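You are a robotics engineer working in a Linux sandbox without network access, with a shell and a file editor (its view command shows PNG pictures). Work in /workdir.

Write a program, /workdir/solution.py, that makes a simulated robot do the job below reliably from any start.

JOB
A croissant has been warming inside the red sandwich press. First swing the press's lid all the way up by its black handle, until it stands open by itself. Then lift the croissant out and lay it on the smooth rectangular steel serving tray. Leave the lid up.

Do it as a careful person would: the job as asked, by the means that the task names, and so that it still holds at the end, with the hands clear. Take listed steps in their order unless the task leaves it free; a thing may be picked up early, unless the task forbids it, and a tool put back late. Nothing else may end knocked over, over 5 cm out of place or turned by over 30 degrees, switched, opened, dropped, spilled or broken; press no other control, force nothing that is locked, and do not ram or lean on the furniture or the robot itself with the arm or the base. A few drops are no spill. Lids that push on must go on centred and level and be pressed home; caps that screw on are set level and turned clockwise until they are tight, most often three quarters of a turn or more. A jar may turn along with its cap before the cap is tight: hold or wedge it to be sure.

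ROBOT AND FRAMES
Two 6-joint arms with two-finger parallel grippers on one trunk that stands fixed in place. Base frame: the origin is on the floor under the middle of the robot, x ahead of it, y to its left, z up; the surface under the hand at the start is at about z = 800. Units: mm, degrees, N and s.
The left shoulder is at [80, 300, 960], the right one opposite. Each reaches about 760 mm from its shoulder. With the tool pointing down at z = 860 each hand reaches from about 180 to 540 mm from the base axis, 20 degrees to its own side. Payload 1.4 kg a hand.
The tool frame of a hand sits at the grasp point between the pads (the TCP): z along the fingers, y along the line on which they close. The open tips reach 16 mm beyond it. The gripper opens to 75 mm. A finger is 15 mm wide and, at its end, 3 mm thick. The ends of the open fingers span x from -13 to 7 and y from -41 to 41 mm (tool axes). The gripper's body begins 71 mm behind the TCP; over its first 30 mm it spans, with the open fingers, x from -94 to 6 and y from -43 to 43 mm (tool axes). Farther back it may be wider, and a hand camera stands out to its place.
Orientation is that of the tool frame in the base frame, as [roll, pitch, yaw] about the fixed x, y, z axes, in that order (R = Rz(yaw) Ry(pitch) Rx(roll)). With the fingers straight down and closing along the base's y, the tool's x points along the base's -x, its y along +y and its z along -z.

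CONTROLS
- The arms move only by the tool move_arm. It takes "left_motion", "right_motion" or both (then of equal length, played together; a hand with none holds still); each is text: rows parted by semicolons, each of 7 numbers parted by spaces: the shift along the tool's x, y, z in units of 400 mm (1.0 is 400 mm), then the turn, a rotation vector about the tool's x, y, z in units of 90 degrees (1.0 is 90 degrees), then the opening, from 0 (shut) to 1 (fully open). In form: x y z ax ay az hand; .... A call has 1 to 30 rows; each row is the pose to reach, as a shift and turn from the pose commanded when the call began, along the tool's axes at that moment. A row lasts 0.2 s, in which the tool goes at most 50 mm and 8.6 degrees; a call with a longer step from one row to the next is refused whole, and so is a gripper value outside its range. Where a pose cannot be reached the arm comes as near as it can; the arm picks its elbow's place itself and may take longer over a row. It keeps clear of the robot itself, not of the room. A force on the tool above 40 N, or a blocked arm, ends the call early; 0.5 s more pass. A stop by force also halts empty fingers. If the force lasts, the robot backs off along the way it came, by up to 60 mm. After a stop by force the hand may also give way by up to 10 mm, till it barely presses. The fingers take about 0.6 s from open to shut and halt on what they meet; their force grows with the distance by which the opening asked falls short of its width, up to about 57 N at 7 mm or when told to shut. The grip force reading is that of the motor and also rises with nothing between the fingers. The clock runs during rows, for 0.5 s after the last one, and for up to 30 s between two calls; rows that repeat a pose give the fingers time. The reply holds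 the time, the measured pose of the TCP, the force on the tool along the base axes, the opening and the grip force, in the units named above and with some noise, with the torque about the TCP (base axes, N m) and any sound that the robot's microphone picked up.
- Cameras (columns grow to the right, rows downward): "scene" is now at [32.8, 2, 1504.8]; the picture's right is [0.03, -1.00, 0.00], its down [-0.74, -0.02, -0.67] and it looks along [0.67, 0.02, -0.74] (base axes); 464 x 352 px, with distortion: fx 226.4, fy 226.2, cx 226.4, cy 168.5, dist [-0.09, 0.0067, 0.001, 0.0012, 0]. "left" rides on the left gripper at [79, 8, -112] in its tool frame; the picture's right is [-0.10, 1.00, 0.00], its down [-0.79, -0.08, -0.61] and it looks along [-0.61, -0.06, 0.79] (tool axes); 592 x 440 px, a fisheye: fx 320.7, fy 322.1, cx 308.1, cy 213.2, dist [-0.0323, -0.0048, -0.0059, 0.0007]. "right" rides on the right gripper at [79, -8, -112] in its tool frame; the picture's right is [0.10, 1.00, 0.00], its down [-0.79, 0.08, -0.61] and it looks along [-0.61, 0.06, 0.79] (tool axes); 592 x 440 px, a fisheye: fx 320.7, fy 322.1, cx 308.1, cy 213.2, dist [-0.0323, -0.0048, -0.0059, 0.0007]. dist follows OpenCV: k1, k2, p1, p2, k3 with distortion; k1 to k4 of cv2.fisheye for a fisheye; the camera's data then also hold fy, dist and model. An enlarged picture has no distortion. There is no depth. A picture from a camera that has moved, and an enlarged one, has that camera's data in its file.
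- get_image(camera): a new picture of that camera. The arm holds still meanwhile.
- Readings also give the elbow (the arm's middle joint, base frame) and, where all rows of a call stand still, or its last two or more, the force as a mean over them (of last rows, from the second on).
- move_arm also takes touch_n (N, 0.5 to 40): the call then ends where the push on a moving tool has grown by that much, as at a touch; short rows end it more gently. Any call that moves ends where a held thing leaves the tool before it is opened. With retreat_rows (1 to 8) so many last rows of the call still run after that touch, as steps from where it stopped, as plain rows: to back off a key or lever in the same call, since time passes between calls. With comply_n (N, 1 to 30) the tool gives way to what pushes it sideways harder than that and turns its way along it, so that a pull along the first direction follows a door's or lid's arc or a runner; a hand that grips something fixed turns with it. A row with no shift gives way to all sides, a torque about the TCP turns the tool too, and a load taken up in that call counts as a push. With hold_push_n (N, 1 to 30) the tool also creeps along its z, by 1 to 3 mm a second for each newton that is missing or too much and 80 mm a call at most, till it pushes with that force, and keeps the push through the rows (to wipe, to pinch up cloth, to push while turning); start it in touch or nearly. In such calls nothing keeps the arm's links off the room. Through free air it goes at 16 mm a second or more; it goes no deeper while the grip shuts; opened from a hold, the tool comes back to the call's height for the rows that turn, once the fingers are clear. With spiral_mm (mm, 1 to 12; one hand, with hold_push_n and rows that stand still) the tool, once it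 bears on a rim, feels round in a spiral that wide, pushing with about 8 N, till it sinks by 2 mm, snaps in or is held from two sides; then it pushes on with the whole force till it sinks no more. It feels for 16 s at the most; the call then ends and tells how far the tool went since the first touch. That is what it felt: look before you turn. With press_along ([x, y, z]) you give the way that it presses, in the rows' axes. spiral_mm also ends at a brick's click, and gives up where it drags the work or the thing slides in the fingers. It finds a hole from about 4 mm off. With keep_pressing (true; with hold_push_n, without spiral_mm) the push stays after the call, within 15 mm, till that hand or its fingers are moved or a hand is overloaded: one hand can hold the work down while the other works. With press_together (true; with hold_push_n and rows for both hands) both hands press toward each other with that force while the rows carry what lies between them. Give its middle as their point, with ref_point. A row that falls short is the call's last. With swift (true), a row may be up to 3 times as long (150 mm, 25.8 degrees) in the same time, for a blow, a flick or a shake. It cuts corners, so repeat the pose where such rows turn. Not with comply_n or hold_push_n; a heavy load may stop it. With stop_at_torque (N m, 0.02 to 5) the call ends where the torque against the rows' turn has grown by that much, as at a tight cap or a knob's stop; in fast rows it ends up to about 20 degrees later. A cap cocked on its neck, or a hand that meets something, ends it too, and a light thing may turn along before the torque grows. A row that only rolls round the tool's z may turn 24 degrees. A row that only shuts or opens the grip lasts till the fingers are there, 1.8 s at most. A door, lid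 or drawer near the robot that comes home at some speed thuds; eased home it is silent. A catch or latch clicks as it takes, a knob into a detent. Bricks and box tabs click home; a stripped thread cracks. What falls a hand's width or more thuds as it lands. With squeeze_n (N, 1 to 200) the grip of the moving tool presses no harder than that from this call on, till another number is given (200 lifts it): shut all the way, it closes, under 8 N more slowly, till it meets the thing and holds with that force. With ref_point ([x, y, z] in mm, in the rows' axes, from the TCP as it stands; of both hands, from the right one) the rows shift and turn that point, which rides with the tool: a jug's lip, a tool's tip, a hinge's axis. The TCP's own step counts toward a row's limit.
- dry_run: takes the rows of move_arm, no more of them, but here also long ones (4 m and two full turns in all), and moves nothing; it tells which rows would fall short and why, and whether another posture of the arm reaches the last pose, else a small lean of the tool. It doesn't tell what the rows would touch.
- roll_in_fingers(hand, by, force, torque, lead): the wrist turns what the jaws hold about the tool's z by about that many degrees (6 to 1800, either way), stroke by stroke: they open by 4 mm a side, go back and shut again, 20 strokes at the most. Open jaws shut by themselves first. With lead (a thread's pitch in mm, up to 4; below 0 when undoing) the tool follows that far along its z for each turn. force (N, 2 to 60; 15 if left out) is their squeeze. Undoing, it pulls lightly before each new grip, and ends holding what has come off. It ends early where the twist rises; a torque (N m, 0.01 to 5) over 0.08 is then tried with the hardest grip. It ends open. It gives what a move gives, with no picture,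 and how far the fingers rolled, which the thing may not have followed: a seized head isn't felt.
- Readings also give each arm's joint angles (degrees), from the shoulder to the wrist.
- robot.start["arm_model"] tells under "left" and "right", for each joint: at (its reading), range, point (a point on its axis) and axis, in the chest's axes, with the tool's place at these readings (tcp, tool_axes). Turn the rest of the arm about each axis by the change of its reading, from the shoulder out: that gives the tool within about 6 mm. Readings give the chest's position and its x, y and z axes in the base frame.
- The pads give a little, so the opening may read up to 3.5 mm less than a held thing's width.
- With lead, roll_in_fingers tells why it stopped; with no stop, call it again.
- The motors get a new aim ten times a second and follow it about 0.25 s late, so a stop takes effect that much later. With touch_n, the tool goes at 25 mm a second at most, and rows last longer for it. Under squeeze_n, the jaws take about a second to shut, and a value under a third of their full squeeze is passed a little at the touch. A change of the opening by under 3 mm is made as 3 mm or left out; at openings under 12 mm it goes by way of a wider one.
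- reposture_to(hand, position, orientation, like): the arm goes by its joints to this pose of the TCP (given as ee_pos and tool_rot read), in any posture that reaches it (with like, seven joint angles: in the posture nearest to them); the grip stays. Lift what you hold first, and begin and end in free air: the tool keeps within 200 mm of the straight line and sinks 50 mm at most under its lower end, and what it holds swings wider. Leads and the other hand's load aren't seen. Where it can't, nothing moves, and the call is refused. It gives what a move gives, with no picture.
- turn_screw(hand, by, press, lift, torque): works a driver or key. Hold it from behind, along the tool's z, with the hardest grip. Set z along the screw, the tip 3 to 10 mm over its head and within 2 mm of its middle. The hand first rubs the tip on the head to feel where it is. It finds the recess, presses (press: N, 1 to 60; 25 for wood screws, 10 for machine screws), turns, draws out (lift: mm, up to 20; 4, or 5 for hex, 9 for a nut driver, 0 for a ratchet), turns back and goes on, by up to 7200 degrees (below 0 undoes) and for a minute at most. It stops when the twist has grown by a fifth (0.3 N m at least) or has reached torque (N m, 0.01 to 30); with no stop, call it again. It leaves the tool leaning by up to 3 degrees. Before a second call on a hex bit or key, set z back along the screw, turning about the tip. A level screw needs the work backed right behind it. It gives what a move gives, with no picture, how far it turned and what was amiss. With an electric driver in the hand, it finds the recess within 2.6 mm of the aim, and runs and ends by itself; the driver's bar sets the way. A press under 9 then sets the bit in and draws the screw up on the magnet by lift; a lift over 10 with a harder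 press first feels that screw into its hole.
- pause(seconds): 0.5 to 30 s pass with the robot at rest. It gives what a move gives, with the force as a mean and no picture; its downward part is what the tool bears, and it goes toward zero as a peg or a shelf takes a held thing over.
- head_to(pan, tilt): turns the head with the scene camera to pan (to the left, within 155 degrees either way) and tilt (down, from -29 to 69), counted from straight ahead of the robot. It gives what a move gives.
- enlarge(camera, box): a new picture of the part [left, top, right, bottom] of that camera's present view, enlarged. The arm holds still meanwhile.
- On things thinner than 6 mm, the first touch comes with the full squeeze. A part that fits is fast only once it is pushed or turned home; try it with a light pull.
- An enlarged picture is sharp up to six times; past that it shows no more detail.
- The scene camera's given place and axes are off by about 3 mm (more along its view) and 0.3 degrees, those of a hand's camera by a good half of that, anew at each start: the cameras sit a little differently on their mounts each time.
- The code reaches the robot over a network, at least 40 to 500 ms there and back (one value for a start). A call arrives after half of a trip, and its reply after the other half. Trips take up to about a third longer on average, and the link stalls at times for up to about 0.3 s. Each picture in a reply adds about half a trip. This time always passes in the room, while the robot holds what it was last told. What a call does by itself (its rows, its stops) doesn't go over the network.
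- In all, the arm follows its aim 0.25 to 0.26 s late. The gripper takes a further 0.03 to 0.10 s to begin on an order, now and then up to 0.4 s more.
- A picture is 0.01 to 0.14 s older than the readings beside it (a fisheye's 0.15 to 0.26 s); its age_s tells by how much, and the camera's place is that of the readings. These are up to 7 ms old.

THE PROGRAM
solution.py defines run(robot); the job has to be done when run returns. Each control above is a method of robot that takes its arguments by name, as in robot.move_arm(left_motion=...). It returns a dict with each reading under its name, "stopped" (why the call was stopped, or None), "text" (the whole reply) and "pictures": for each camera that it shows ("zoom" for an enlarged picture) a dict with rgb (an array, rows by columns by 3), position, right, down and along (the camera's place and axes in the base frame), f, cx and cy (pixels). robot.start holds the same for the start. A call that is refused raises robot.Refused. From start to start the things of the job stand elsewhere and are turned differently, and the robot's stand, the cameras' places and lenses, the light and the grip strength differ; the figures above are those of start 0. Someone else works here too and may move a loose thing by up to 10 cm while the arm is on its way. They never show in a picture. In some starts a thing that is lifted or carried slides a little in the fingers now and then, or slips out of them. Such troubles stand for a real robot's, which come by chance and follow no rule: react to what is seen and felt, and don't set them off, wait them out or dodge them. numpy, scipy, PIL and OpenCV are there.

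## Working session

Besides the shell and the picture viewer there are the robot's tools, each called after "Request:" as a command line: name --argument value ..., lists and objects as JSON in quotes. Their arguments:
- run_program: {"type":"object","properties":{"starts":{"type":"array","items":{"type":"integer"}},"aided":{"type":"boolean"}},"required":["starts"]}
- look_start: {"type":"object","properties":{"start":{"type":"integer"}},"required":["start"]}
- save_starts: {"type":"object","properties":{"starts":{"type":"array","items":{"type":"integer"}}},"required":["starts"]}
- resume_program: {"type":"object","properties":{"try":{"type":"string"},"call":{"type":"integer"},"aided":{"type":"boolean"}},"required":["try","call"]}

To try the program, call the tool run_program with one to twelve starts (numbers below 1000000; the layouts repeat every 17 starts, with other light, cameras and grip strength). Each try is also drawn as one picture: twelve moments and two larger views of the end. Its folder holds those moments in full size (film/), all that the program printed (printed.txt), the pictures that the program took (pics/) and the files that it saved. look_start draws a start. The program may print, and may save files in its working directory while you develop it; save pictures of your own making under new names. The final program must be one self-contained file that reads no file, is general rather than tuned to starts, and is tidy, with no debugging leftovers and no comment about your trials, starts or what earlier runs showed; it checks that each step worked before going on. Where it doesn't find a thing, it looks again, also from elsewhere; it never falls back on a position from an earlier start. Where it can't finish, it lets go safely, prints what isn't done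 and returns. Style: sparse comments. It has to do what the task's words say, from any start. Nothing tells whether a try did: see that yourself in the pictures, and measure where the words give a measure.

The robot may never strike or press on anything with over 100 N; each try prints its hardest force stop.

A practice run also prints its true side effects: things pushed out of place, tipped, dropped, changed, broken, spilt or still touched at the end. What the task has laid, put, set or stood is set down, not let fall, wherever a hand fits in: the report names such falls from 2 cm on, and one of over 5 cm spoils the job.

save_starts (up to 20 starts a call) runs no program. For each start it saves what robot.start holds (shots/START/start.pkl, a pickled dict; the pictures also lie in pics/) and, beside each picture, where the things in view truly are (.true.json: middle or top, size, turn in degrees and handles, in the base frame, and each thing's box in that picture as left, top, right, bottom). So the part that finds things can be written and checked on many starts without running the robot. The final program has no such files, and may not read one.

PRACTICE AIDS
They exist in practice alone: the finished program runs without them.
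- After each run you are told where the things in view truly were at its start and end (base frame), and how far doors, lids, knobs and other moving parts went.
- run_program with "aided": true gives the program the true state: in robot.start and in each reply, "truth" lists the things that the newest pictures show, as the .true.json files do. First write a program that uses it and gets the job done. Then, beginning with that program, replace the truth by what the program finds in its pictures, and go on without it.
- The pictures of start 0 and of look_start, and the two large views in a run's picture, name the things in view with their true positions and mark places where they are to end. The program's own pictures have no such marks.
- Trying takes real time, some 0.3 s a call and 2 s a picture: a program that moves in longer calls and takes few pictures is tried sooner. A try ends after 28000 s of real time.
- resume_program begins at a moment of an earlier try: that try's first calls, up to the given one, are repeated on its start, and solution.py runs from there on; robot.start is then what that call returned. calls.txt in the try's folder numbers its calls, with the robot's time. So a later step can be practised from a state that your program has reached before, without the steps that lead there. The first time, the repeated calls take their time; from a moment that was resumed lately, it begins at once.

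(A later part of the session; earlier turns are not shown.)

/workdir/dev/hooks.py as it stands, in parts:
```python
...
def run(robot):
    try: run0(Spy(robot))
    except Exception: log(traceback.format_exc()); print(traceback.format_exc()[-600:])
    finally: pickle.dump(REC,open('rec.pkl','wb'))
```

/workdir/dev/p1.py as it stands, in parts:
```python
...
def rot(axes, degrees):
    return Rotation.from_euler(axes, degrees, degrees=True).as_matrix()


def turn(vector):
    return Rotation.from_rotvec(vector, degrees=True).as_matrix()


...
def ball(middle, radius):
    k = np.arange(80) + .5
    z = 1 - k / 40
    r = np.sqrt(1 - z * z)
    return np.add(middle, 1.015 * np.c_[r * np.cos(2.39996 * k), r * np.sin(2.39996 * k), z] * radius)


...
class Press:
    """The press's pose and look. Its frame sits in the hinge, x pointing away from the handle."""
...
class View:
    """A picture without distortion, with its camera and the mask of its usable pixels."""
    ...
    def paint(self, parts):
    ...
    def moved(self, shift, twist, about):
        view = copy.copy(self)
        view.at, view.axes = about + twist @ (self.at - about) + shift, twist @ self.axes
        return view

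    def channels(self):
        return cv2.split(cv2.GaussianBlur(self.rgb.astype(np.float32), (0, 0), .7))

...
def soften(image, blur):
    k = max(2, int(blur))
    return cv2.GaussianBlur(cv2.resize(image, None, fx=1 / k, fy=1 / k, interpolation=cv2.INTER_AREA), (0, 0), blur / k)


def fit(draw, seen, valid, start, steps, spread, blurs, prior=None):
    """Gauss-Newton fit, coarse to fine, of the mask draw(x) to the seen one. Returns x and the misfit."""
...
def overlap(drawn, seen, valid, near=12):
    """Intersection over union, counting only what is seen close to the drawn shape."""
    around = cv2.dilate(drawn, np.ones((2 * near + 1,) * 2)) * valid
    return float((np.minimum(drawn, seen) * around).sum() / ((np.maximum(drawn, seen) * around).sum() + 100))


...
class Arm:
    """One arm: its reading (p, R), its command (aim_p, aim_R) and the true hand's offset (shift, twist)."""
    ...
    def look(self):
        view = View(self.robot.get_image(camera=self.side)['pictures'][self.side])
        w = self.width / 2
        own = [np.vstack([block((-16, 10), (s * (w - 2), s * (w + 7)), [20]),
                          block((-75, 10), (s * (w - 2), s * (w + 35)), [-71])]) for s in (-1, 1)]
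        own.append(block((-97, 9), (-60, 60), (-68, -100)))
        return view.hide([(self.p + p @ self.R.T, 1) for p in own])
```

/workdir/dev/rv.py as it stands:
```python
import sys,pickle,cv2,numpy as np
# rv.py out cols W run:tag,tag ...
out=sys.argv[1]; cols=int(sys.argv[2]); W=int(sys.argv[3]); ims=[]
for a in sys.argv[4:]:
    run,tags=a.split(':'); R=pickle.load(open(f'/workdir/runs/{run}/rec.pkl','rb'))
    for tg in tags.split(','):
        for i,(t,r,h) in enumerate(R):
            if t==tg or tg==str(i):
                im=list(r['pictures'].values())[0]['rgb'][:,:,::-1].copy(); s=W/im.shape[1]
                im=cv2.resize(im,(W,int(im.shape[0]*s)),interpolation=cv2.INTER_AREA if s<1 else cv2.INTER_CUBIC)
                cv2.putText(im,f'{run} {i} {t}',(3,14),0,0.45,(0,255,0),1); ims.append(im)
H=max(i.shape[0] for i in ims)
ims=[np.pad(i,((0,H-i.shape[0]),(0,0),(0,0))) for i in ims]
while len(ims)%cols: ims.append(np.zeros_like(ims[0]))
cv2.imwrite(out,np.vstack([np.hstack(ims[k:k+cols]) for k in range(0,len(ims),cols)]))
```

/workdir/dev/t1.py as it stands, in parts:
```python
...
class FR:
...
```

```bash
cd /workdir; cut -c1-200 runs/007_start10/log.txt | head -64; grep -v '^r ' runs/007_start2/log.txt | cut -c1-200 | sed -n '10,52p'; python dev/rv.py dev/m0.png 4 460 007_start10:$(python -c "
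import pickle;R=pickle.load(open('runs/007_start10/rec.pkl','rb'));print(','.join(str(i) for i in range(len(R)-8,len(R))))") 007_start2:$(python -c "
import pickle;R=pickle.load(open('runs/007_start2/rec.pkl','rb'));print(','.join(str(i) for i in range(len(R)-7,len(R)-3)))")
```

```text
  pic 0 start ('ess plate', [684.0, 190.0, 871.0], 4.3) ('croissant', [517.0, 190.0, 869.0], '') ('ving tray', [539.0, -169.0, 807.0], -68.0)
r park.travel t3 p [ 157.2 -437.7  928.7] lead [ 2.8 -2.3  1.3] [-0.4 -0.4  0.1] F [-3.  5. -3.] w 75.0 sl 46  
l park.travel t4 p [229.8 380.3 961.8] lead [ 0.2 -0.3 -1.8] [-0.2 -0.3  0.3] F [ 4. -0.  0.] w 75.0 sl 40  
  pic 1 start.face ('ess plate', [684.0, 190.0, 871.0], 4.3) ('croissant', [517.0, 190.0, 869.0], '') ('ving tray', [539.0, -169.0, 807.0], -68.0)
  pic 2 search.spot_press ('ess plate', [684.0, 190.0, 871.0], 4.3) ('croissant', [517.0, 190.0, 869.0], '') ('ving tray', [539.0, -169.0, 807.0], -68.0)
    match_press [690.  191.6  -0.5   2.3] 0.93
  pic 3 spot_press.track_press ('ess plate', [684.0, 190.0, 871.0], 4.3) ('croissant', [517.0, 190.0, 869.0], '') ('ving tray', [539.0, -169.0, 807.0], -68.0)
    match_press [686.  189.3  -0.2   3.9] 0.95
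l take_handle.travel t9 p [326.7 232.  972.5] lead [-0.5 -1.4 -1.6] [ 0.   0.  -0.3] F [1. 2. 3.] w 53.0 sl 24  
  pic 4 see_press.track_press ('ess plate', [684.0, 190.0, 871.0], 4.3) ('croissant', [517.0, 190.0, 869.0], '') ('ving tray', [539.0, -169.0, 807.0], -68.0)
    match_press [686.  189.1  -0.3   4. ] 0.96
  pic 5 open_lid.take_handle ('ess plate', [684.0, 190.0, 871.0], 4.3) ('croissant', [517.0, 190.0, 869.0], '') ('ving tray', [539.0, -169.0, 807.0], -68.0)
    match_hand [ 18.3  17.5 -36. ] [-0.   3.6 -3.1] 0.87
l take_handle.travel t11 p [ 308.   214.4 1005.1] lead [ 0.  -1.   2.1] [-0.1 -0.1 -0.2] F [ 2.  3. -4.] w 53.0 sl 27  
  pic 6 see_press.track_press ('ess plate', [684.0, 190.0, 871.0], 4.3) ('croissant', [517.0, 190.0, 869.0], '') ('ving tray', [539.0, -169.0, 807.0], -68.0)
    match_press [686.  189.1  -0.3   4. ] 0.95
  pic 7 open_lid.take_handle ('ess plate', [684.0, 190.0, 871.0], 4.3) ('croissant', [517.0, 190.0, 869.0], '') ('ving tray', [539.0, -169.0, 807.0], -68.0)
    match_hand [ 22.1  17.5 -37.1] [ 2.4  3.7 -1.6] 0.9
l take_handle.steer t12 p [331.8 211.4 964. ] lead [ 0.4  0.7 -3.4] [-0.1  0.2 -0.1] F [ 0. -4.  3.] w 53.0 sl 14  
l take_handle.steer t13 p [332.4 213.7 957.2] lead [ 0.1  0.1 -2.2] [-0.   0.  -0.1] F [-2. -2.  1.] w 53.0 sl 12  
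l take_handle.steer t14 p [375.  213.4 932.8] lead [ 2.1 -0.3  1.4] [-0.1 -0.1  0. ] F [-4. -1.  2.] w 53.0 sl 15  
l take_handle.steer t15 p [377.1 213.1 935.2] lead [ 1.9 -0.3  2.5] [-0.1 -0.2  0. ] F [ 0. -0. -2.] w 53.0 sl 16  
l open_lid.take_handle t18 p [377.5 212.8 934.8] lead [1.5 0.  2.9] [-0.3 -0.4  0.2] F [-1. -0.  1.] w 21.8 sl 16  
l raise_lid.swing t20 p [382.6 213.4 964.4] lead [ 4.3 -0.4 19.1] [-0.8 -3.1  0.1] F [ 10.  -3. -10.] w 22.0 sl 34  
l raise_lid.swing t21 p [388.7 214.5 986.9] lead [10.  -1.8 38. ] [-1.3 -6.5 -0. ] F [  5.  -4. -10.] w 21.8 sl 39  
l raise_lid.swing t22 p [ 396.7  214.8 1008.9] lead [15.7 -3.2 51.8] [-2.1 -9.8 -0.3] F [-2. -1. -9.] w 21.8 sl 40  
l raise_lid.swing t23 p [ 410.2  215.3 1039. ] lead [17.7 -4.8 53.1] [ -2.5 -10.5  -0.2] F [-11.   1.  -7.] w 21.8 sl 40  
l raise_lid.swing t24 p [ 434.   213.8 1076.2] lead [13.4 -4.7 44.1] [-2.7 -8.4 -0.1] F [-8.  2. -5.] w 21.8 sl 40  
l raise_lid.swing t26 p [ 462.3  215.2 1107.3] lead [10.9 -6.1 39.3] [-2.8 -7.2 -0.5] F [-8.  1. -3.] w 21.8 sl 40  
l raise_lid.swing t27 p [ 495.7  214.2 1135.8] lead [ 9.  -6.3 34.4] [-3.2 -6.1 -0.6] F [-5.  2. -6.] w 21.6 sl 41  
l raise_lid.swing t28 p [ 535.6  214.4 1160.8] lead [ 7.7 -6.2 27.6] [-3.2 -5.4 -0.5] F [-4.  2. -2.] w 21.2 sl 42  
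l raise_lid.swing t30 p [ 581.7  214.9 1180.4] lead [ 5.6 -5.5 18.5] [-2.5 -3.6 -0.5] F [-6.  1. -3.] w 20.8 sl 45  
l raise_lid.swing t32 p [ 631.3  216.  1194.5] lead [ 3.2 -5.3 11. ] [-1.8 -2.5 -0.7] F [-2.  1.  0.] w 20.4 sl 49  
l raise_lid.swing t33 p [ 648.3  215.9 1197.8] lead [ 2.8 -4.2  7.5] [-1.2 -1.6 -0.8] F [-7.  1. -2.] w 20.2 sl 51  
  pic 8 see_press.track_press ('ess plate', [684.0, 190.0, 871.0], 81.2) ('croissant', [519.0, 190.0, 873.0], '') ('ving tray', [539.0, -169.0, 807.0], -68.0)
    match_press [685.3 190.2  -0.   82.6] 0.76
l raise_lid.swing t35 p [ 696.1  216.8 1202.8] lead [ 1.  -4.1  7.2] [-0.7 -1.9 -0.9] F [-6.  2. -3.] w 19.6 sl 54  
l raise_lid.swing t36 p [ 710.   217.3 1203.3] lead [ 0.6 -4.6  6.2] [-0.6 -1.5 -0.9] F [-8.  2. -3.] w 19.6 sl 55  
  pic 9 see_press.track_press ('ess plate', [684.0, 190.0, 871.0], 93.2) ('croissant', [519.0, 190.0, 873.0], '') ('ving tray', [539.0, -169.0, 807.0], -68.0)
    match_press [686.1 189.8  -0.2  93. ] 0.77
l raise_lid.swing t38 p [ 734.   217.9 1202.5] lead [-0.3 -5.8  4.9] [-0.4 -1.5 -1.2] F [-7.  1. -1.] w 19.4 sl 55  
  pic 10 see_press.track_press ('ess plate', [684.0, 190.0, 871.0], 97.5) ('croissant', [519.0, 190.0, 873.0], '') ('ving tray', [539.0, -169.0, 807.0], -68.0)
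    match_press [685.7 189.6  -0.2  97.3] 0.79
l open_lid t39 p [ 733.   216.2 1205. ] lead [ 0.7 -4.1  2.4] [-0.3 -0.9 -0.6] F [-6.  0. -1.] w 48.4 sl 55  
  pic 11 see_press.track_press ('ess plate', [684.0, 190.0, 871.0], 100.0) ('croissant', [519.0, 190.0, 873.0], '') ('ving tray', [539.0, -169.0, 807.0], -68.0)
    match_press [686.1 189.9  -0.2  99.8] 0.77
l open_lid t41 p [ 656.5  210.3 1177. ] lead [-4.  -1.1  5.5] [-0.1 -0.7  0.2] F [10.  0.  0.] w 48.4 sl 56  
l open_lid.travel t46 p [261.5 338.4 981.2] lead [-1.5  1.6 -1.2] [0.4 0.2 0.4] F [ 3. -1.  2.] w 75.0 sl 49  
  pic 12 see_press.track_press ('ess plate', [684.0, 190.0, 871.0], 100.0) ('croissant', [519.0, 190.0, 873.0], '') ('ving tray', [539.0, -169.0, 807.0], -68.0)
    match_press [685.7 189.6  -0.2 100.4] 0.82
  pic 13 _run_code.<module> ('ess plate', [684.0, 190.0, 871.0], 100.0) ('croissant', [519.0, 190.0, 873.0], '') ('ving tray', [539.0, -169.0, 807.0], -68.0)
  pic 14 _run_code.<module> ('ess plate', [684.0, 190.0, 871.0], 100.0) ('croissant', [519.0, 190.0, 873.0], '') ('ving tray', [539.0, -169.0, 807.0], -68.0)
R [ 10.4  -5.2 -99.3]
l travel t49 p [ 521.3  192.4 1003.8] lead [ 0.7 -2.4 -2.8] [-0.5  0.9 -0.1] F [-11.   4.  -5.] w 75.0 sl 17  
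  pic 15 _run_code.<module> ('ess plate', [684.0, 190.0, 871.0], 100.0) ('croissant', [519.0, 190.0, 873.0], '') ('ving tray', [539.0, -169.0, 807.0], -68.0)
l steer t50 p [523.  188.4 969.7] lead [-0.3 -0.8 -1.5] [0.2 0.4 0.3] F [-2.  1. -2.] w 75.0 sl 12  
  pic 16 _run_code.<module> ('ess plate', [684.0, 190.0, 871.0], 100.0) ('croissant', [519.0, 190.0, 873.0], '') ('ving tray', [539.0, -169.0, 807.0], -68.0)
l steer t51 p [521.  163.1 954. ] lead [ 0.7  1.1 -4.5] [0.4 0.5 0.4] F [-11.   4.  -3.] w 75.0 sl 16  
  pic 17 _run_code.<module> ('ess plate', [684.0, 190.0, 871.0], 100.0) ('croissant', [519.0, 190.0, 873.0], '') ('ving tray', [539.0, -169.0, 807.0], -68.0)
l steer t53 p [482.4 210.  951.3] lead [0.3 1.1 5.2] [-0.3 -0.5  0.5] F [11. -2.  2.] w 75.0 sl 16  
  pic 18 _run_code.<module> ('ess plate', [684.0, 190.0, 871.0], 100.0) ('croissant', [519.0, 190.0, 873.0], '') ('ving tray', [539.0, -169.0, 807.0], -68.0)
l steer t55 p [502.5 191.9 960.7] lead [-0.2 -0.8  5.5] [-0.1 -0.6 -0.4] F [10. -3.  3.] w 75.0 sl 16  
  pic 19 _run_code.<module> ('ess plate', [684.0, 190.0, 871.0], 100.0) ('croissant', [519.0, 190.0, 873.0], '') ('ving tray', [539.0, -169.0, 807.0], -68.0)
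l travel t58 p [260.4 339.3 980.9] lead [-0.4  0.7 -0.9] [-0.2 -0.3  0.6] F [0. 1. 0.] w 75.0 sl 49  
    match_press [736.  191.3  -0.1   3.8] 0.94
  pic 5 open_lid.take_handle ('ess plate', [733.0, 190.0, 871.0], 4.3) ('croissant', [567.0, 190.0, 869.0], '') ('ving tray', [455.0, -155.0, 807.0], 116.0)
    match_hand [ 11.3  10.1 -17.5] [ 2.   0.3 -0.8] 0.9
l take_handle.travel t10 p [365.4 222.5 983.9] lead [-0.6 -0.9  4.3] [ 0.  -0.7  0. ] F [-0.  3.  0.] w 52.8 sl 37  
  pic 6 see_press.track_press ('ess plate', [733.0, 190.0, 871.0], 4.3) ('croissant', [567.0, 190.0, 869.0], '') ('ving tray', [455.0, -155.0, 807.0], 116.0)
    match_press [736.  191.3  -0.1   3.8] 0.94
  pic 7 open_lid.take_handle ('ess plate', [733.0, 190.0, 871.0], 4.3) ('croissant', [567.0, 190.0, 869.0], '') ('ving tray', [455.0, -155.0, 807.0], 116.0)
    match_hand [ 11.5  12.7 -19.4] [ 2.   0.1 -1.3] 0.91
l take_handle.steer t12 p [394.9 217.6 951.6] lead [-1.6  0.5 -4.4] [0.2 0.3 0.1] F [-1. -1.  3.] w 52.8 sl 29  
l take_handle.steer t13 p [393.9 218.  942. ] lead [-1.5  1.4 -3.5] [0.  0.3 0.1] F [-0. -0.  3.] w 52.8 sl 28  
l take_handle.steer t14 p [432.  220.3 911.5] lead [3.7 0.1 3. ] [ 0.  -0.4 -0.1] F [-4. -1.  2.] w 52.8 sl 38  
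l take_handle.steer t15 p [438.4 219.1 919. ] lead [ 2.6 -0.1  1.9] [ 0.1 -0.2  0.1] F [-2. -2. -0.] w 52.8 sl 40  
l open_lid.take_handle t18 p [437.1 218.9 916.1] lead [3.9 0.1 4.8] [ 0.  -1.1  0.2] F [-2. -1.  0.] w 21.7 sl 40  
l raise_lid.swing t19 p [441.  218.9 941.6] lead [ 7.8  0.1 24.7] [-0.1 -4.5 -0.1] F [ 11.  -2. -10.] w 21.7 sl 43  
l raise_lid.swing t20 p [446.8 219.2 965.3] lead [13.1 -0.2 41.2] [-0.4 -7.5 -0.2] F [ 5. -2. -9.] w 21.7 sl 44  
l raise_lid.swing t21 p [453.5 219.4 985.8] lead [19.7 -0.6 55.6] [ -0.4 -10.3  -0.2] F [-0. -2. -8.] w 22.0 sl 44  
l raise_lid.swing t22 p [ 468.6  219.6 1018.2] lead [19.5 -1.1 53.5] [ -0.5 -10.2   0. ] F [-4. -0. -5.] w 22.0 sl 45  
l raise_lid.swing t24 p [ 489.7  219.6 1050.8] lead [17.2 -1.5 49. ] [-0.8 -9.2 -0.2] F [-7. -0. -7.] w 21.7 sl 45  
l raise_lid.swing t25 p [ 515.9  219.4 1081.6] lead [14.1 -1.7 44.8] [-0.7 -8.5 -0.3] F [-6.  0. -8.] w 21.3 sl 45  
l raise_lid.swing t26 p [ 547.3  219.5 1109.4] lead [11.7 -1.9 41. ] [-0.9 -7.5 -0.6] F [-8.  1. -8.] w 21.3 sl 46  
l raise_lid.swing t28 p [ 584.1  220.2 1133.4] lead [10.  -2.8 37.1] [-0.7 -7.  -0.4] F [-7.  0. -7.] w 21.0 sl 47  
l raise_lid.swing t29 p [ 627.6  220.1 1154.3] lead [ 7.8 -2.7 28.3] [-0.7 -5.8 -0.5] F [ 1. -1.  1.] w 20.6 sl 48  
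l raise_lid.swing t30 p [ 675.3  219.3 1168.9] lead [ 5.9 -1.4 19.3] [-0.5 -3.8 -0.6] F [-9.  0. -4.] w 20.3 sl 49  
l raise_lid.swing t32 p [ 710.3  220.4 1176.1] lead [ 4.  -1.8 13. ] [-0.3 -2.9 -0.4] F [-8.  0. -2.] w 19.9 sl 47  
  pic 8 see_press.track_press ('ess plate', [733.0, 190.0, 871.0], 80.3) ('croissant', [569.0, 190.0, 873.0], '') ('ving tray', [455.0, -155.0, 807.0], 116.0)
    match_press [735.8 192.2   0.1  82.5] 0.82
l raise_lid.swing t33 p [ 759.   220.9 1182.3] lead [ 0.9 -1.4 10.2] [ 0.1 -2.3 -0.5] F [-16.   2.  -4.] w 19.6 sl 31  
l raise_lid.swing t34 p [ 771.4  221.1 1183.3] lead [ 0.6 -1.6  8.6] [ 0.2 -2.2 -0.4] F [-12.   0.  -3.] w 19.2 sl 23  
  pic 9 see_press.track_press ('ess plate', [733.0, 190.0, 871.0], 91.5) ('croissant', [569.0, 190.0, 873.0], '') ('ving tray', [455.0, -155.0, 807.0], 116.0)
    match_press [735.9 191.8   0.   92.5] 0.85
l raise_lid.swing t36 p [ 788.8  220.7 1182.4] lead [-1.2 -1.6  8.1] [ 0.2 -1.6 -0.5] F [-11.   1.  -3.] w 19.2 sl 10  
  pic 10 see_press.track_press ('ess plate', [733.0, 190.0, 871.0], 94.8) ('croissant', [569.0, 190.0, 873.0], '') ('ving tray', [455.0, -155.0, 807.0], 116.0)
    match_press [736.1 191.8   0.1  96.3] 0.84
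l open_lid t38 p [ 788.5  220.7 1184.9] lead [-0.9 -1.6  5.6] [ 0.2 -1.4 -0.4] F [-8.  1. -1.] w 49.3 sl 10  
  pic 11 see_press.track_press ('ess plate', [733.0, 190.0, 871.0], 100.0) ('croissant', [569.0, 190.0, 874.0], '') ('ving tray', [455.0, -155.0, 807.0], 116.0)
    match_press [735.9 192.2   0.1 102.9] 0.83
l open_lid t39 p [ 709.4  219.  1166.8] lead [-5.1 -2.4  7.1] [ 0.3 -1.   0.1] F [9. 1. 1.] w 49.3 sl 55  
l open_lid.travel t44 p [263.9 339.8 982.2] lead [-3.9  0.2 -2.2] [0.2 0.6 0.3] F [2. 1. 3.] w 74.9 sl 49  
  pic 12 see_press.track_press ('ess plate', [733.0, 190.0, 871.0], 100.0) ('croissant', [569.0, 190.0, 874.0], '') ('ving tray', [455.0, -155.0, 807.0], 116.0)
    match_press [736.5 192.4   0.2 102. ] 0.81
  pic 13 _run_code.<module> ('ess plate', [733.0, 190.0, 871.0], 100.0) ('croissant', [569.0, 190.0, 874.0], '') ('ving tray', [455.0, -155.0, 807.0], 116.0)
  pic 14 _run_code.<module> ('ess plate', [733.0, 190.0, 871.0], 100.0) ('croissant', [569.0, 190.0, 874.0], '') ('ving tray', [455.0, -155.0, 807.0], 116.0)
R [ 23.9 -15.6 -95.8]
```

View /workdir/dev/m0.png

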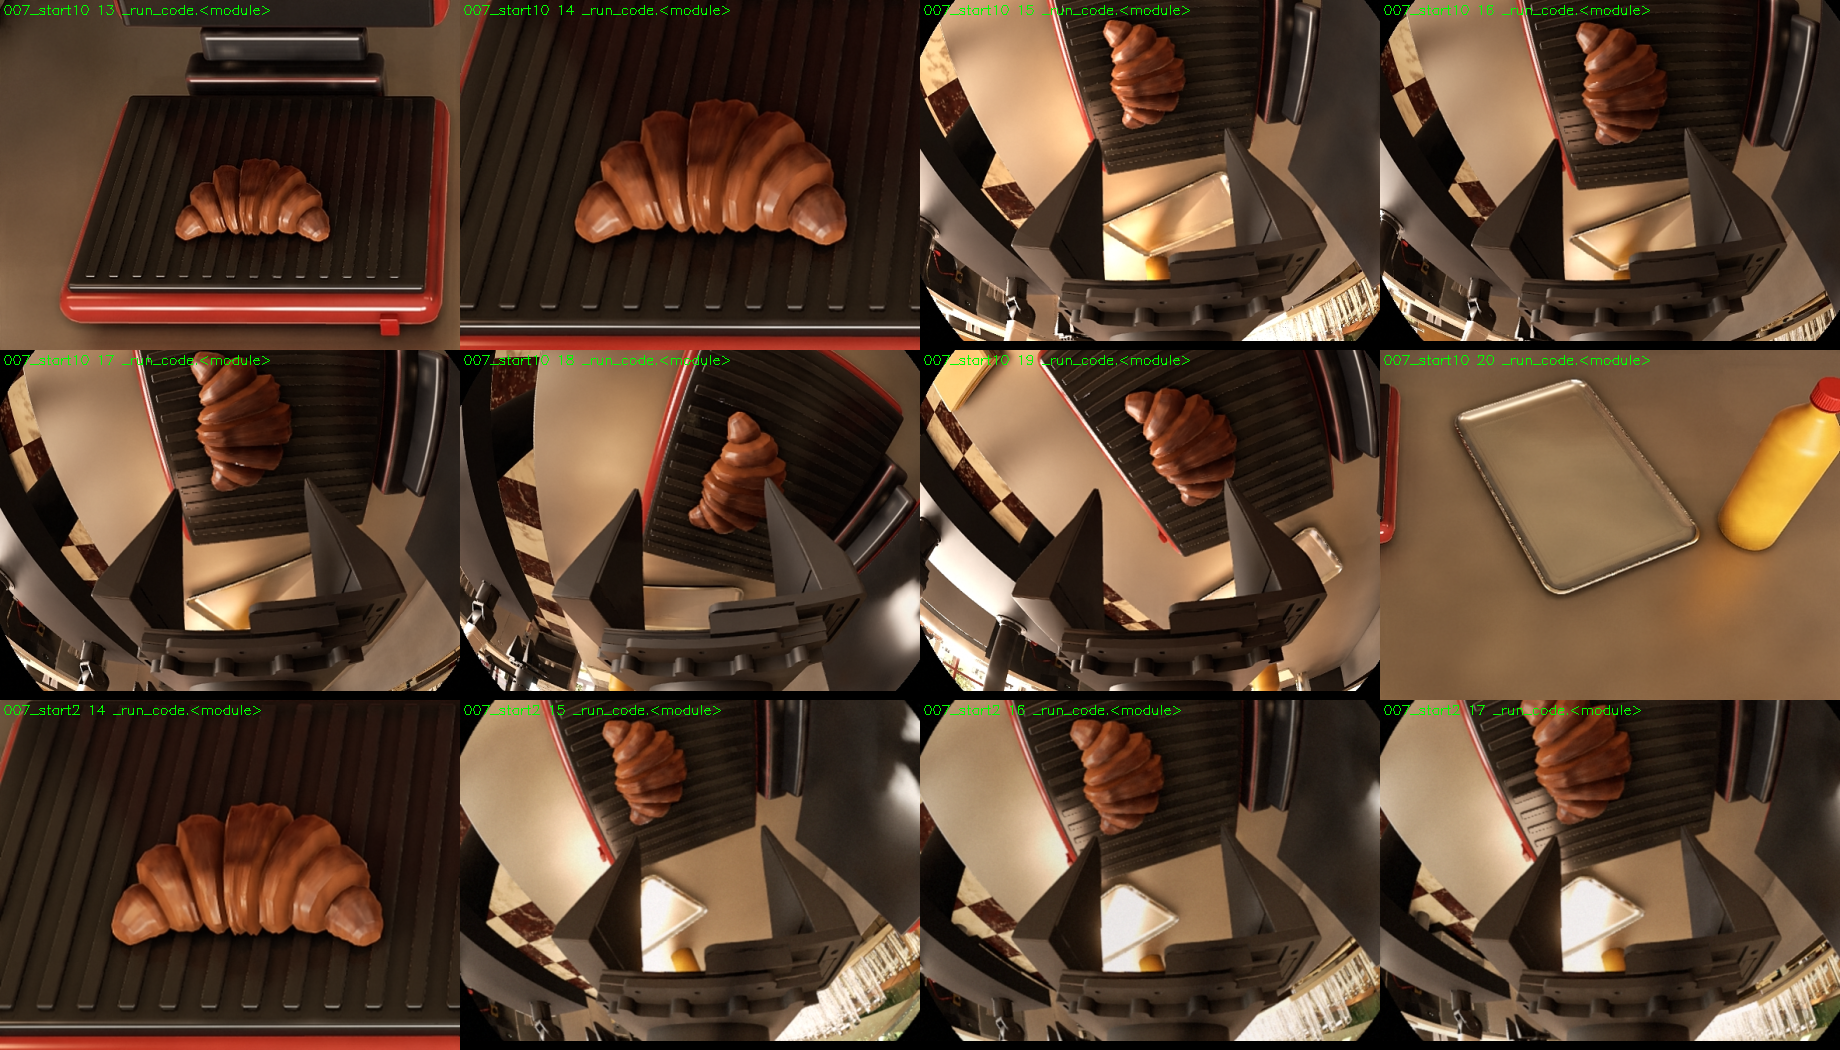

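```bash
cd /workdir; cat > dev/c2.py <<'E'
import sys; sys.path.insert(0,'/workdir/dev')
from t1 import *
def recs(run): return pickle.load(open(f'/workdir/runs/{run}/rec.pkl','rb'))
def brown(v):
    r,g,b=v.channels()
    warm=np.clip(((r-g)/(r+g+25)-.17)/.07,0,1)
    hue=(g-b)/np.maximum(r-b,1)
    return warm*np.clip((hue-.12)/.06,0,1)*np.clip((.55-hue)/.1,0,1)
if __name__=='__main__':
  ims=[]
  for run,ids in[('007_start10',[13,16,19]),('007_start2',[13,15,17]),('005_start0',[14,19,21]),('005_start11',[12,18,21])]:
    R=recs(run)
    for i in ids:
        v=View(list(R[i][1]['pictures'].values())[0]); r,g,b=v.channels(); a=(r-g)/(r+g+25); hue=(g-b)/np.maximum(r-b,1)
        m=brown(v)
        ims+= [cv2.resize(x,(310,230)) for x in(v.rgb[:,:,::-1],(np.dstack([m,m,np.clip(a*2,0,1)])*255).astype(np.uint8))]
  cv2.imwrite('/workdir/dev/m0.png',np.vstack([np.hstack(ims[k:k+6]) for k in range(0,len(ims),6)]))
E
python dev/c2.py
```

```text
(no output)
```

View /workdir/dev/m0.png

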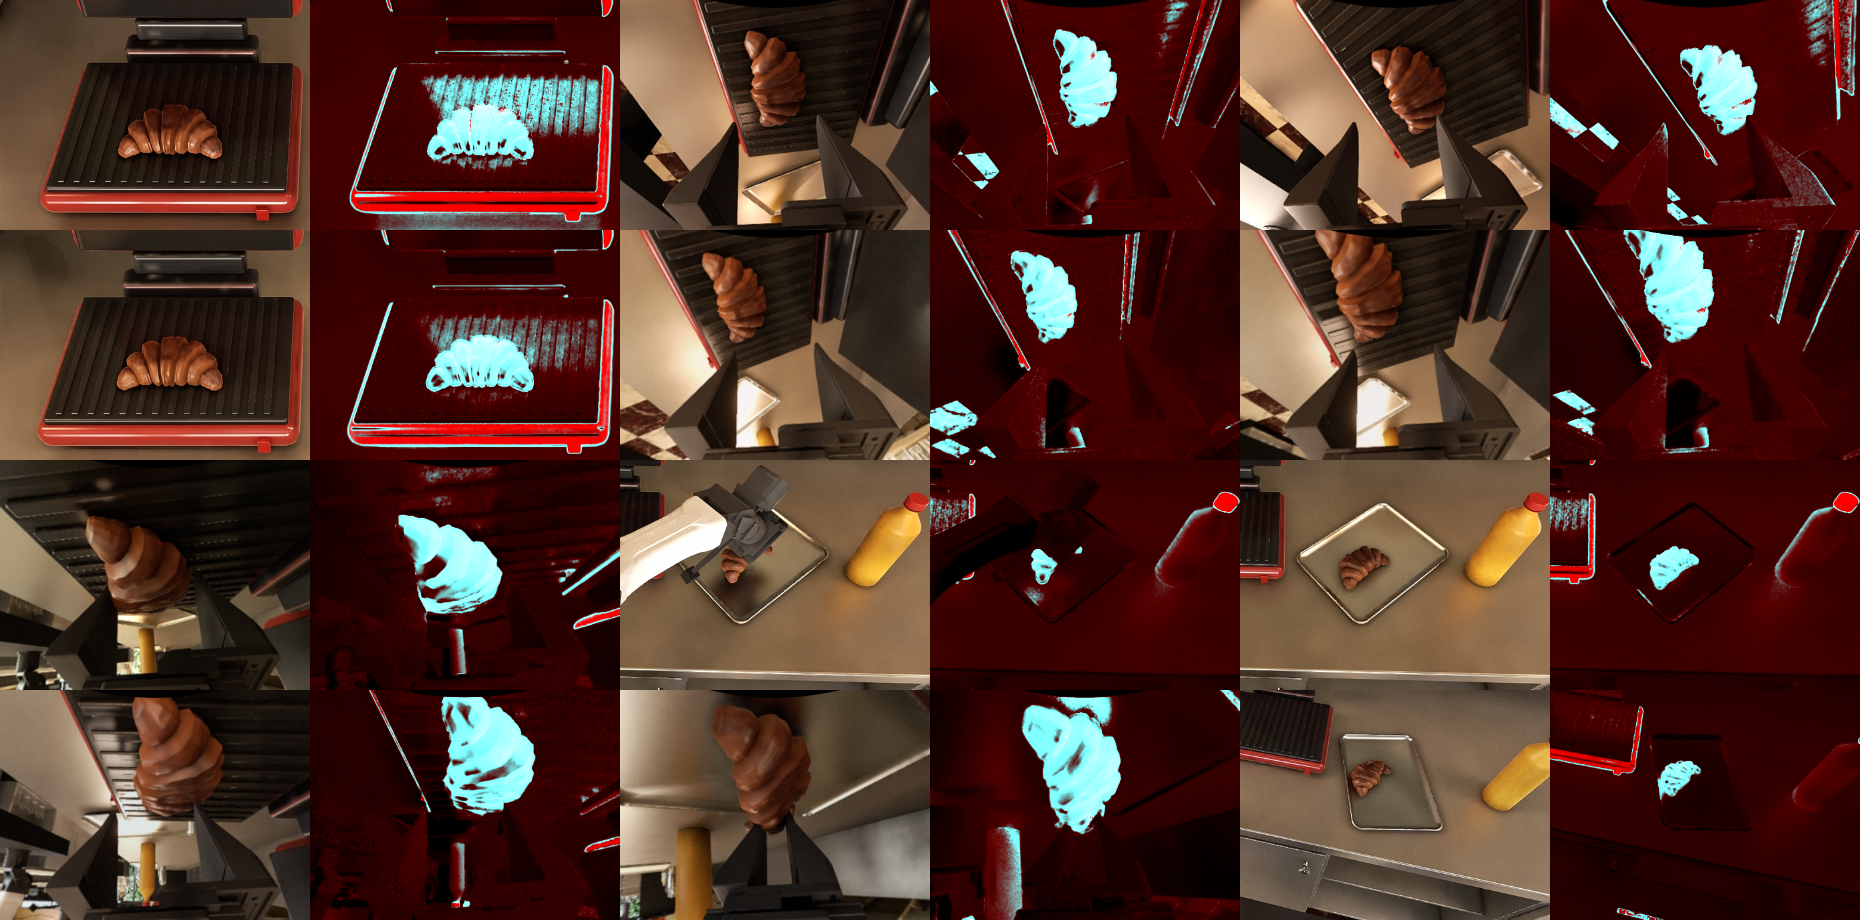

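```bash
cd /workdir; cat > dev/c3.py <<'E'
import sys; sys.path.insert(0,'/workdir/dev')
from t1 import *
def recs(run): return pickle.load(open(f'/workdir/runs/{run}/rec.pkl','rb'))
def brown(v):
    r,g,b=v.channels()
    hue=(g-b)/np.maximum(r-b,1)
    m=np.clip(((r-g)/(r+g+60)-.15)/.05,0,1)*np.clip((hue-.12)/.06,0,1)*np.clip((.55-hue)/.1,0,1)
    k=lambda n:cv2.getStructuringElement(cv2.MORPH_ELLIPSE,(n,n))
    m=cv2.morphologyEx(m,cv2.MORPH_OPEN,k(3)); m=cv2.morphologyEx(m,cv2.MORPH_CLOSE,k(13)); return cv2.morphologyEx(m,cv2.MORPH_OPEN,k(7))
def handview(r,h):
    a=Arm(FR(h),'left'); a.robot=type('R',(),dict(get_image=lambda s,camera:r))(); return a,a.look()
def shape(s):
    S=np.reshape(s[:-1],(-1,4)); st=[(x,-y,z,r) for x,y,z,r in S[::-1]]+list(map(tuple,S))
    B=[ball(q[:3],np.array([q[3],min(q[3],9),q[3]*s[-1]]))  for q in st]
    B=[(b-q[:3])@rot('z',q[1]*.9).T+q[:3] for b,q in zip(B,st)]
    return [np.vstack(p) for p in zip(B,B[1:])]
if __name__=='__main__':
  s0=np.array([0,6,0,23, -4,24,-2,20, -14,40,-6,13, -27,51,-10,7,.82]); items=[]
  for run,ids in[('007_start10',[13,14,15,16,17,18,19]),('007_start2',[13,14,15,16,17,18,19]),('005_start0',[10,12,13,14]),('005_start11',[10])]:
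    R=recs(run); T={t['name']:t for t in R[0][1]['truth']}; p=T['sandwich press plate']['pivot']; P=Press(p[0],p[1],0,100); c=np.array([p[0]-157,p[1],873.])
    for i in ids:
        tag,r,h=R[i]; hand='left' in r['pictures']
        if hand: a,v=handview(r,h); about=a.p; x=np.r_[h['est']['left'][0]*0,0,0,0] if 'est' in h else np.zeros(6)
        else:
            v=View(r['pictures']['zoom']); about=v.at; x=np.zeros(6)
            if run.startswith('005') and i!=10: continue
        seen=brown(v); n,lab,st,_=cv2.connectedComponentsWithStats(((seen>.5)*v.valid).astype(np.uint8)); big=lab==1+np.argmax(st[1:,4]); seen=seen*cv2.dilate(big.astype(np.uint8),np.ones((5,5)))
        items.append(dict(v=v,seen=seen,about=about,c=c,x=x,sig=np.array([25]*3+[2.5]*3) if hand else np.array([2.5]*3+[.2]*3),name=(run,i)))
  def draw(it,x,s): return it['v'].moved(x[:3],turn(x[3:]),it['about']).paint([(p+it['c'],1) for p in shape(s)])
  for it in items: it['x'],_=fit(lambda x:draw(it,x,s0),it['seen'],it['v'].valid,it['x'],[1]*3+[.3 if it['sig'][0]>5 else .05]*3,it['sig'],(40,40,24,24,16,10,6,4))
  s=s0.copy(); n=len(s); ds=np.r_[[.7]*(n-1),.03]; sg=np.r_[[3]*(n-1),.04]; sg[2]=.5
  for blur in(6,4,4,3,3,3):
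    N=n+6*len(items); H=np.zeros((N,N)); g=np.zeros(N)
    for i,it in enumerate(items):
        f=lambda y:soften((draw(it,y[n:],y[:n])-it['seen'])*it['v'].valid,blur).ravel(); y=np.r_[s,it['x']]; d=np.r_[ds,1,1,1,[.3 if it['sig'][0]>5 else .05]*3]
        r=f(y); J=np.array([(f(y+e)-f(y-e))/2/e.sum() for e in np.diag(d)]); W=J*(1/(1+(r/.3)**2)); idx=np.r_[:n,n+6*i:n+6*i+6]
        H[np.ix_(idx,idx)]+=W@J.T; g[idx]+=W@r; k=idx[n:]; H[k,k]+=1/it['sig']**2; g[k]+=it['x']/it['sig']**2
    k=np.arange(n); H[k,k]+=1/sg**2; g[k]+=(s-s0)/sg**2; dx=-np.linalg.solve(H,g); s=s+dx[:n]
    for i,it in enumerate(items): it['x']=it['x']+dx[n+6*i:n+6*i+6]
  print(s[:-1].reshape(-1,4),s[-1]); ims=[]
  for it in items:
    m=draw(it,it['x'],s); print(it['name'],it['x'],round(overlap(m,it['seen'],it['v'].valid),2)); im=it['v'].rgb[:,:,::-1].copy(); im[cv2.Canny((it['seen']*255).astype(np.uint8),100,200)>0]=(255,128,0); im[cv2.Canny((m*255).astype(np.uint8),100,200)>0]=(0,255,0); ims.append(cv2.resize(im,(390,280)))
  ims=ims[1:3]+ims[4:7]+ims[8:11]+ims[12:]
  while len(ims)%4: ims.append(ims[0]*0)
  cv2.imwrite('/workdir/dev/m0.png',np.vstack([np.hstack(ims[k:k+4]) for k in range(0,len(ims),4)]))
E
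time python dev/c3.py
```

```text
[[ -2.7   4.3   0.   34.3]
 [ -6.   22.7  -0.8  30.2]
 [-14.1  39.3  -4.7  20.2]
 [-27.8  53.5 -12.9   8.1]] 0.7095043433900057
('007_start10', 13) [ 0.4  0.1  0.  -0.  -0.   0. ] 0.94
('007_start10', 14) [ 0.5  0.  -0.  -0.  -0.1  0.1] 0.93
('007_start10', 15) [-11.7   8.2 -15.3   0.2   0.8   0.3] 0.94
('007_start10', 16) [-14.3   8.8 -11.4   0.1   0.8   1.2] 0.93
('007_start10', 17) [-11.8   9.2 -10.7   0.4   0.4   0.9] 0.93
('007_start10', 18) [ -7.5   4.8 -13.4   0.2   0.3  -0.2] 0.95
('007_start10', 19) [ -7.1  10.5 -10.9   0.8   1.    1.4] 0.92
('007_start2', 13) [ 0.5 -0.6 -0.5 -0.   0.  -0.1] 0.94
('007_start2', 14) [ 0.8 -0.3 -0.8 -0.1 -0.   0. ] 0.94
('007_start2', 15) [ 2.4  5.5 -1.7  0.2  0.  -0.1] 0.94
('007_start2', 16) [ 3.2  3.1 -1.   0.6 -0.6 -0. ] 0.94
('007_start2', 17) [ 4.   3.7 -1.   1.  -0.3 -0. ] 0.94
('007_start2', 18) [ 5.1 -1.5 -4.   0.4 -0.7 -1.8] 0.96
('007_start2', 19) [ 3.1  2.1 -0.1  0.2  0.  -0.2] 0.93
('005_start0', 10) [ 2.1 -1.   1.4 -0.1 -0.2 -0.1] 0.95
('005_start0', 12) [ 4.6  6.9  4.4 -0.1 -2.4  1.2] 0.89
('005_start0', 14) [ 3.  11.   9.6 -2.6 -0.2 -3.3] 0.81
('005_start11', 10) [-0.2 -2.1  0.3 -0.2 -0.  -0.1] 0.92
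real	0m5.866s
user	0m9.327s
sys	0m0.174s
```

View /workdir/dev/m0.png

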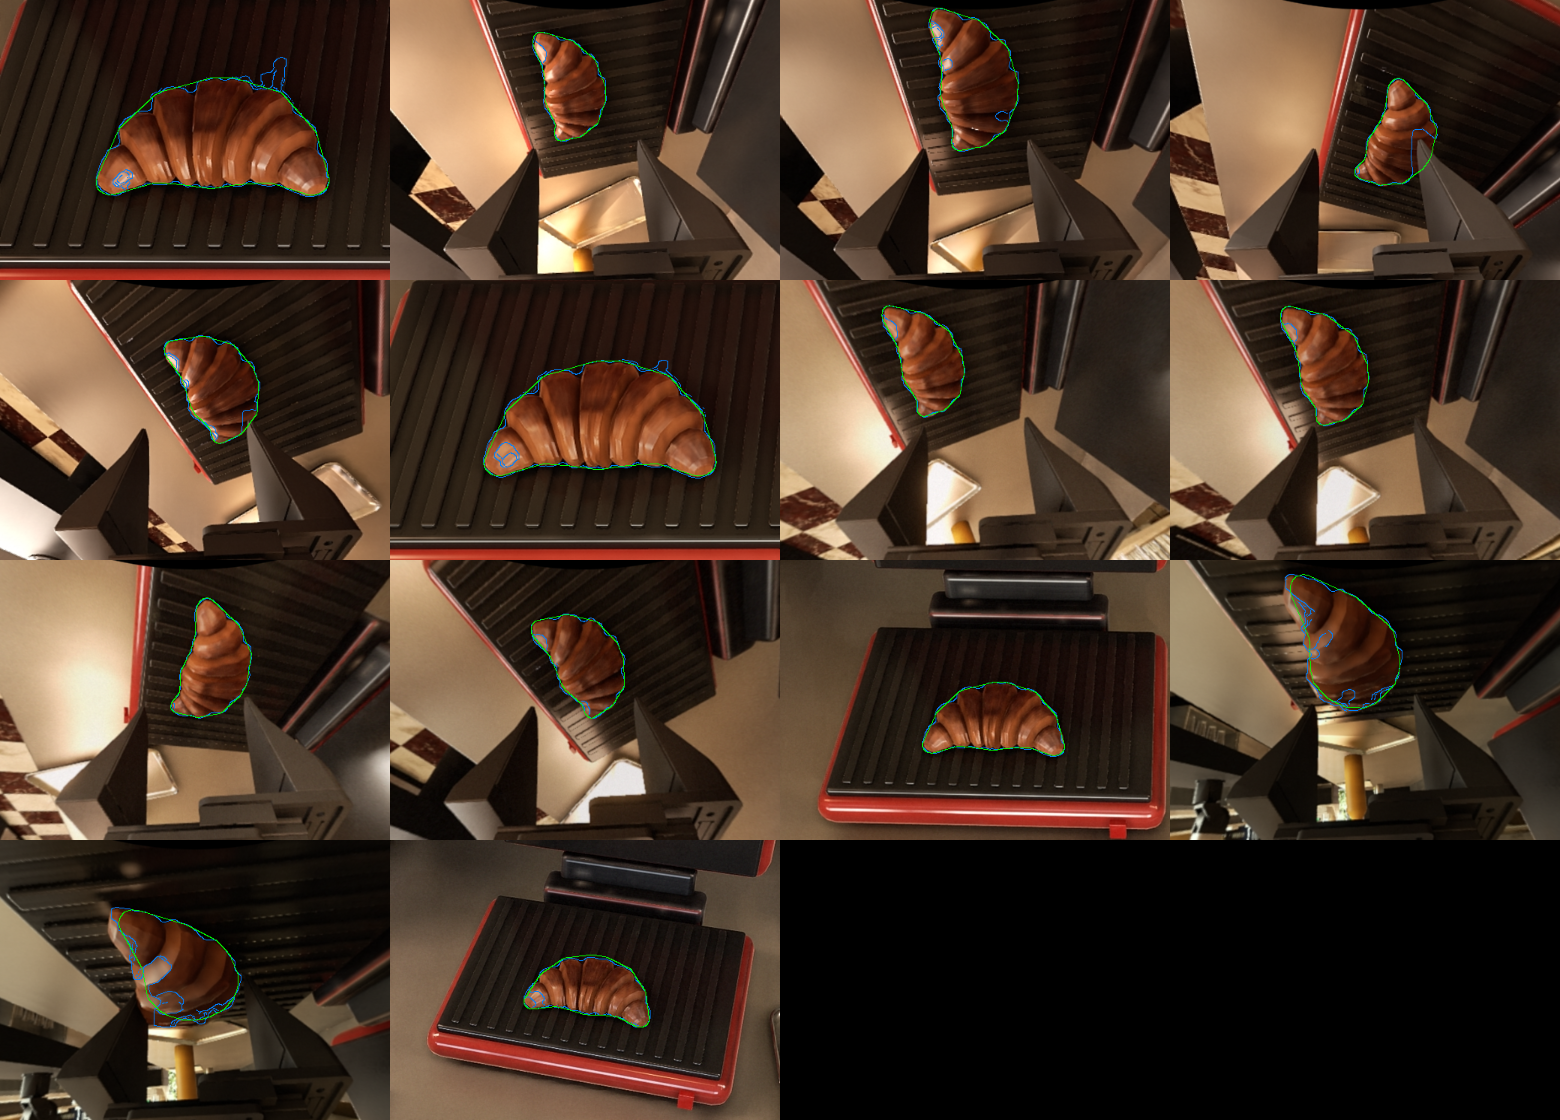

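```bash
cd /workdir; python dev/rv.py dev/m0.png 4 470 005_start0:h0,s0,hg,hl 005_start11:h0,s0,hg,hl; sed -n '20,40p' runs/005_start11/log.txt | cut -c1-230
```

```text
l  t 41.2 cmd [ 797.6  175.2 1146.9] err [-12.6  23.7  63.3] rot [-1.1 -7.2  3.7] F [-4.1  0.8 -0.4] w 37.8 0.1 q [  7.  61.  32. -21.  99.  88.] sl 8  ['left hand out of reach, approached as far as the arm can: row 1 (row 1: the 
lid 100.0
l  t 43.5 cmd [ 718.9  176.5 1132.6] err [-1.6 -4.5  8.4] rot [ -2.5 -11.8   3.1] F [ 2.7 -0.4  0.9] w 37.8 0.1 q [ 10.  46.  81. -59. 102.  87.] sl 28  
l  t 48.6 cmd [260. 340. 980.] err [ 18.3 -37.2 -75.1] rot [-1.4 -7.3  3.5] F [3.8 2.1 2.8] w 74.9 0.0 q [ -7. -30. 146.  35.  75. -30.] sl 49  
{'name': 'wholemeal croissant', 'centre': [569.0, 140.0, 871.0], 'corners': [[540.0, 84.0, 863.0], [595.0, 107.0, 873.0], [595.0, 172.0, 873.0], [541.0, 197.0, 863.0]], 'top_z': 887.0}
lean [  5.  -57.1 -81.9] [99.6  8.7  0. ]
l  t 53.3 cmd [572. 140. 941.] err [ 31.7 -14.8 -23.4] rot [-1.1 -8.8  3.7] F [-12.4   2.2  -2.7] w 74.9 0.0 q [ 13.  50.  52.  50.  59. -65.] sl 8  
l  t 55.4 cmd [540.3 154.8 937.4] err [ 32.6 -19.2 -27. ] rot [-1.1 -8.7  3.8] F [-6.9  1.4 -0.9] w 74.9 0.0 q [ 12.  57.  37.  71.  56. -70.] sl -20  
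l  t 57.9 cmd [539.4 159.2 918. ] err [ 38.4 -22.  -18.6] rot [ -1.9 -10.    3.7] F [-9.   0.9  0.3] w 74.9 0.1 q [ 11.  61.  33.  72.  56. -70.] sl -20  
l  t 59.5 cmd [533.6 162.  894.6] err [ 49.  -25.9  -4.6] rot [ -3.1 -12.4   3.1] F [ 4.2 -0.7  5.5] w 74.9 0.0 q [ 11.  63.  31.  72.  56. -71.] sl -20  
l  t 64.2 cmd [533.6 162.  894.6] err [ 55.8 -25.8  -6.1] rot [ -3.6 -13.9   2.8] F [-6.4  0.4  2.3] w 37.1 2.8 q [ 11.  64.  31.  71.  56. -72.] sl -20  
{'name': 'wholemeal croissant', 'centre': [568.0, 139.0, 872.0], 'corners': [[571.0, 88.0, 865.0], [598.0, 168.0, 873.0], [545.0, 198.0, 863.0], [537.0, 84.0, 862.0]], 'top_z': 893.0}
l  t 66.8 cmd [516.2 165.8 922.1] err [ 39.  -26.1 -32.1] rot [-2.7 -9.6  2.9] F [-1.2  0.9 -0.2] w 29.6 2.4 q [ 12.  56.  43.  70.  56. -70.] sl -25  
{'name': 'wholemeal croissant', 'centre': [538.0, 147.0, 873.0], 'corners': [[543.0, 97.0, 874.0], [555.0, 191.0, 871.0], [514.0, 205.0, 865.0], [506.0, 94.0, 869.0]], 'top_z': 898.0}
place [ 500.1 -143.   836.5] [ 517. -160.  807.]
l  t 70.9 cmd [ 500.1 -143.   933.5] err [ 49.5 -16.4 -31.4] rot [-1.2 -7.6  2. ] F [ 4.5 -3.3  0.6] w 22.2 2.7 q [44. 72. 21. 38. 94. -2.] sl 4  ['left hand out of reach, approached as far as the arm can: row 13 (row 13: the arm 
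l  t 72.2 cmd [ 500.1 -143.   881.5] err [ 49.  -13.7   1.9] rot [-2.6 -9.4  2.4] F [-5.5  5.   0.5] w 19.1 3.0 q [44. 74. 20. 38. 94. -2.] sl 10  ['left hand out of reach, approached as far as the arm can: row 2 (row 2: the arm i
l  t 75.7 cmd [ 451.1 -129.2  846.6] err [ 66.7 -23.9   5.9] rot [ -4.7 -12.3   2.8] F [ 5.5 -5.4  1.9] w 18.7 2.5 q [45. 71. 28. 40. 90. -0.] sl 11  
l  t 77.4 cmd [ 433.4 -119.1  828.6] err [ 76.2 -31.9  20.2] rot [ -6.6 -14.    2.9] F [ 6.  -4.   4.3] w 19.1 2.9 q [45. 71. 28. 42. 90. -0.] sl 19  
{'name': 'wholemeal croissant', 'centre': [482.0, -129.0, 818.0], 'corners': [[486.0, -190.0, 817.0], [516.0, -166.0, 819.0], [471.0, -84.0, 817.0], [429.0, -94.0, 809.0]], 'top_z': 841.0}
l  t 80.1 cmd [ 433.4 -119.1  828.6] err [ 78.8 -32.9  21.5] rot [ -6.9 -14.7   3.1] F [ 3.8 -4.6  1.4] w 74.5 0.4 q [45. 71. 29. 41. 90. -0.] sl 22  ['left hand out of reach, approached as far as the arm can: row 1 (row 1: the ar
```

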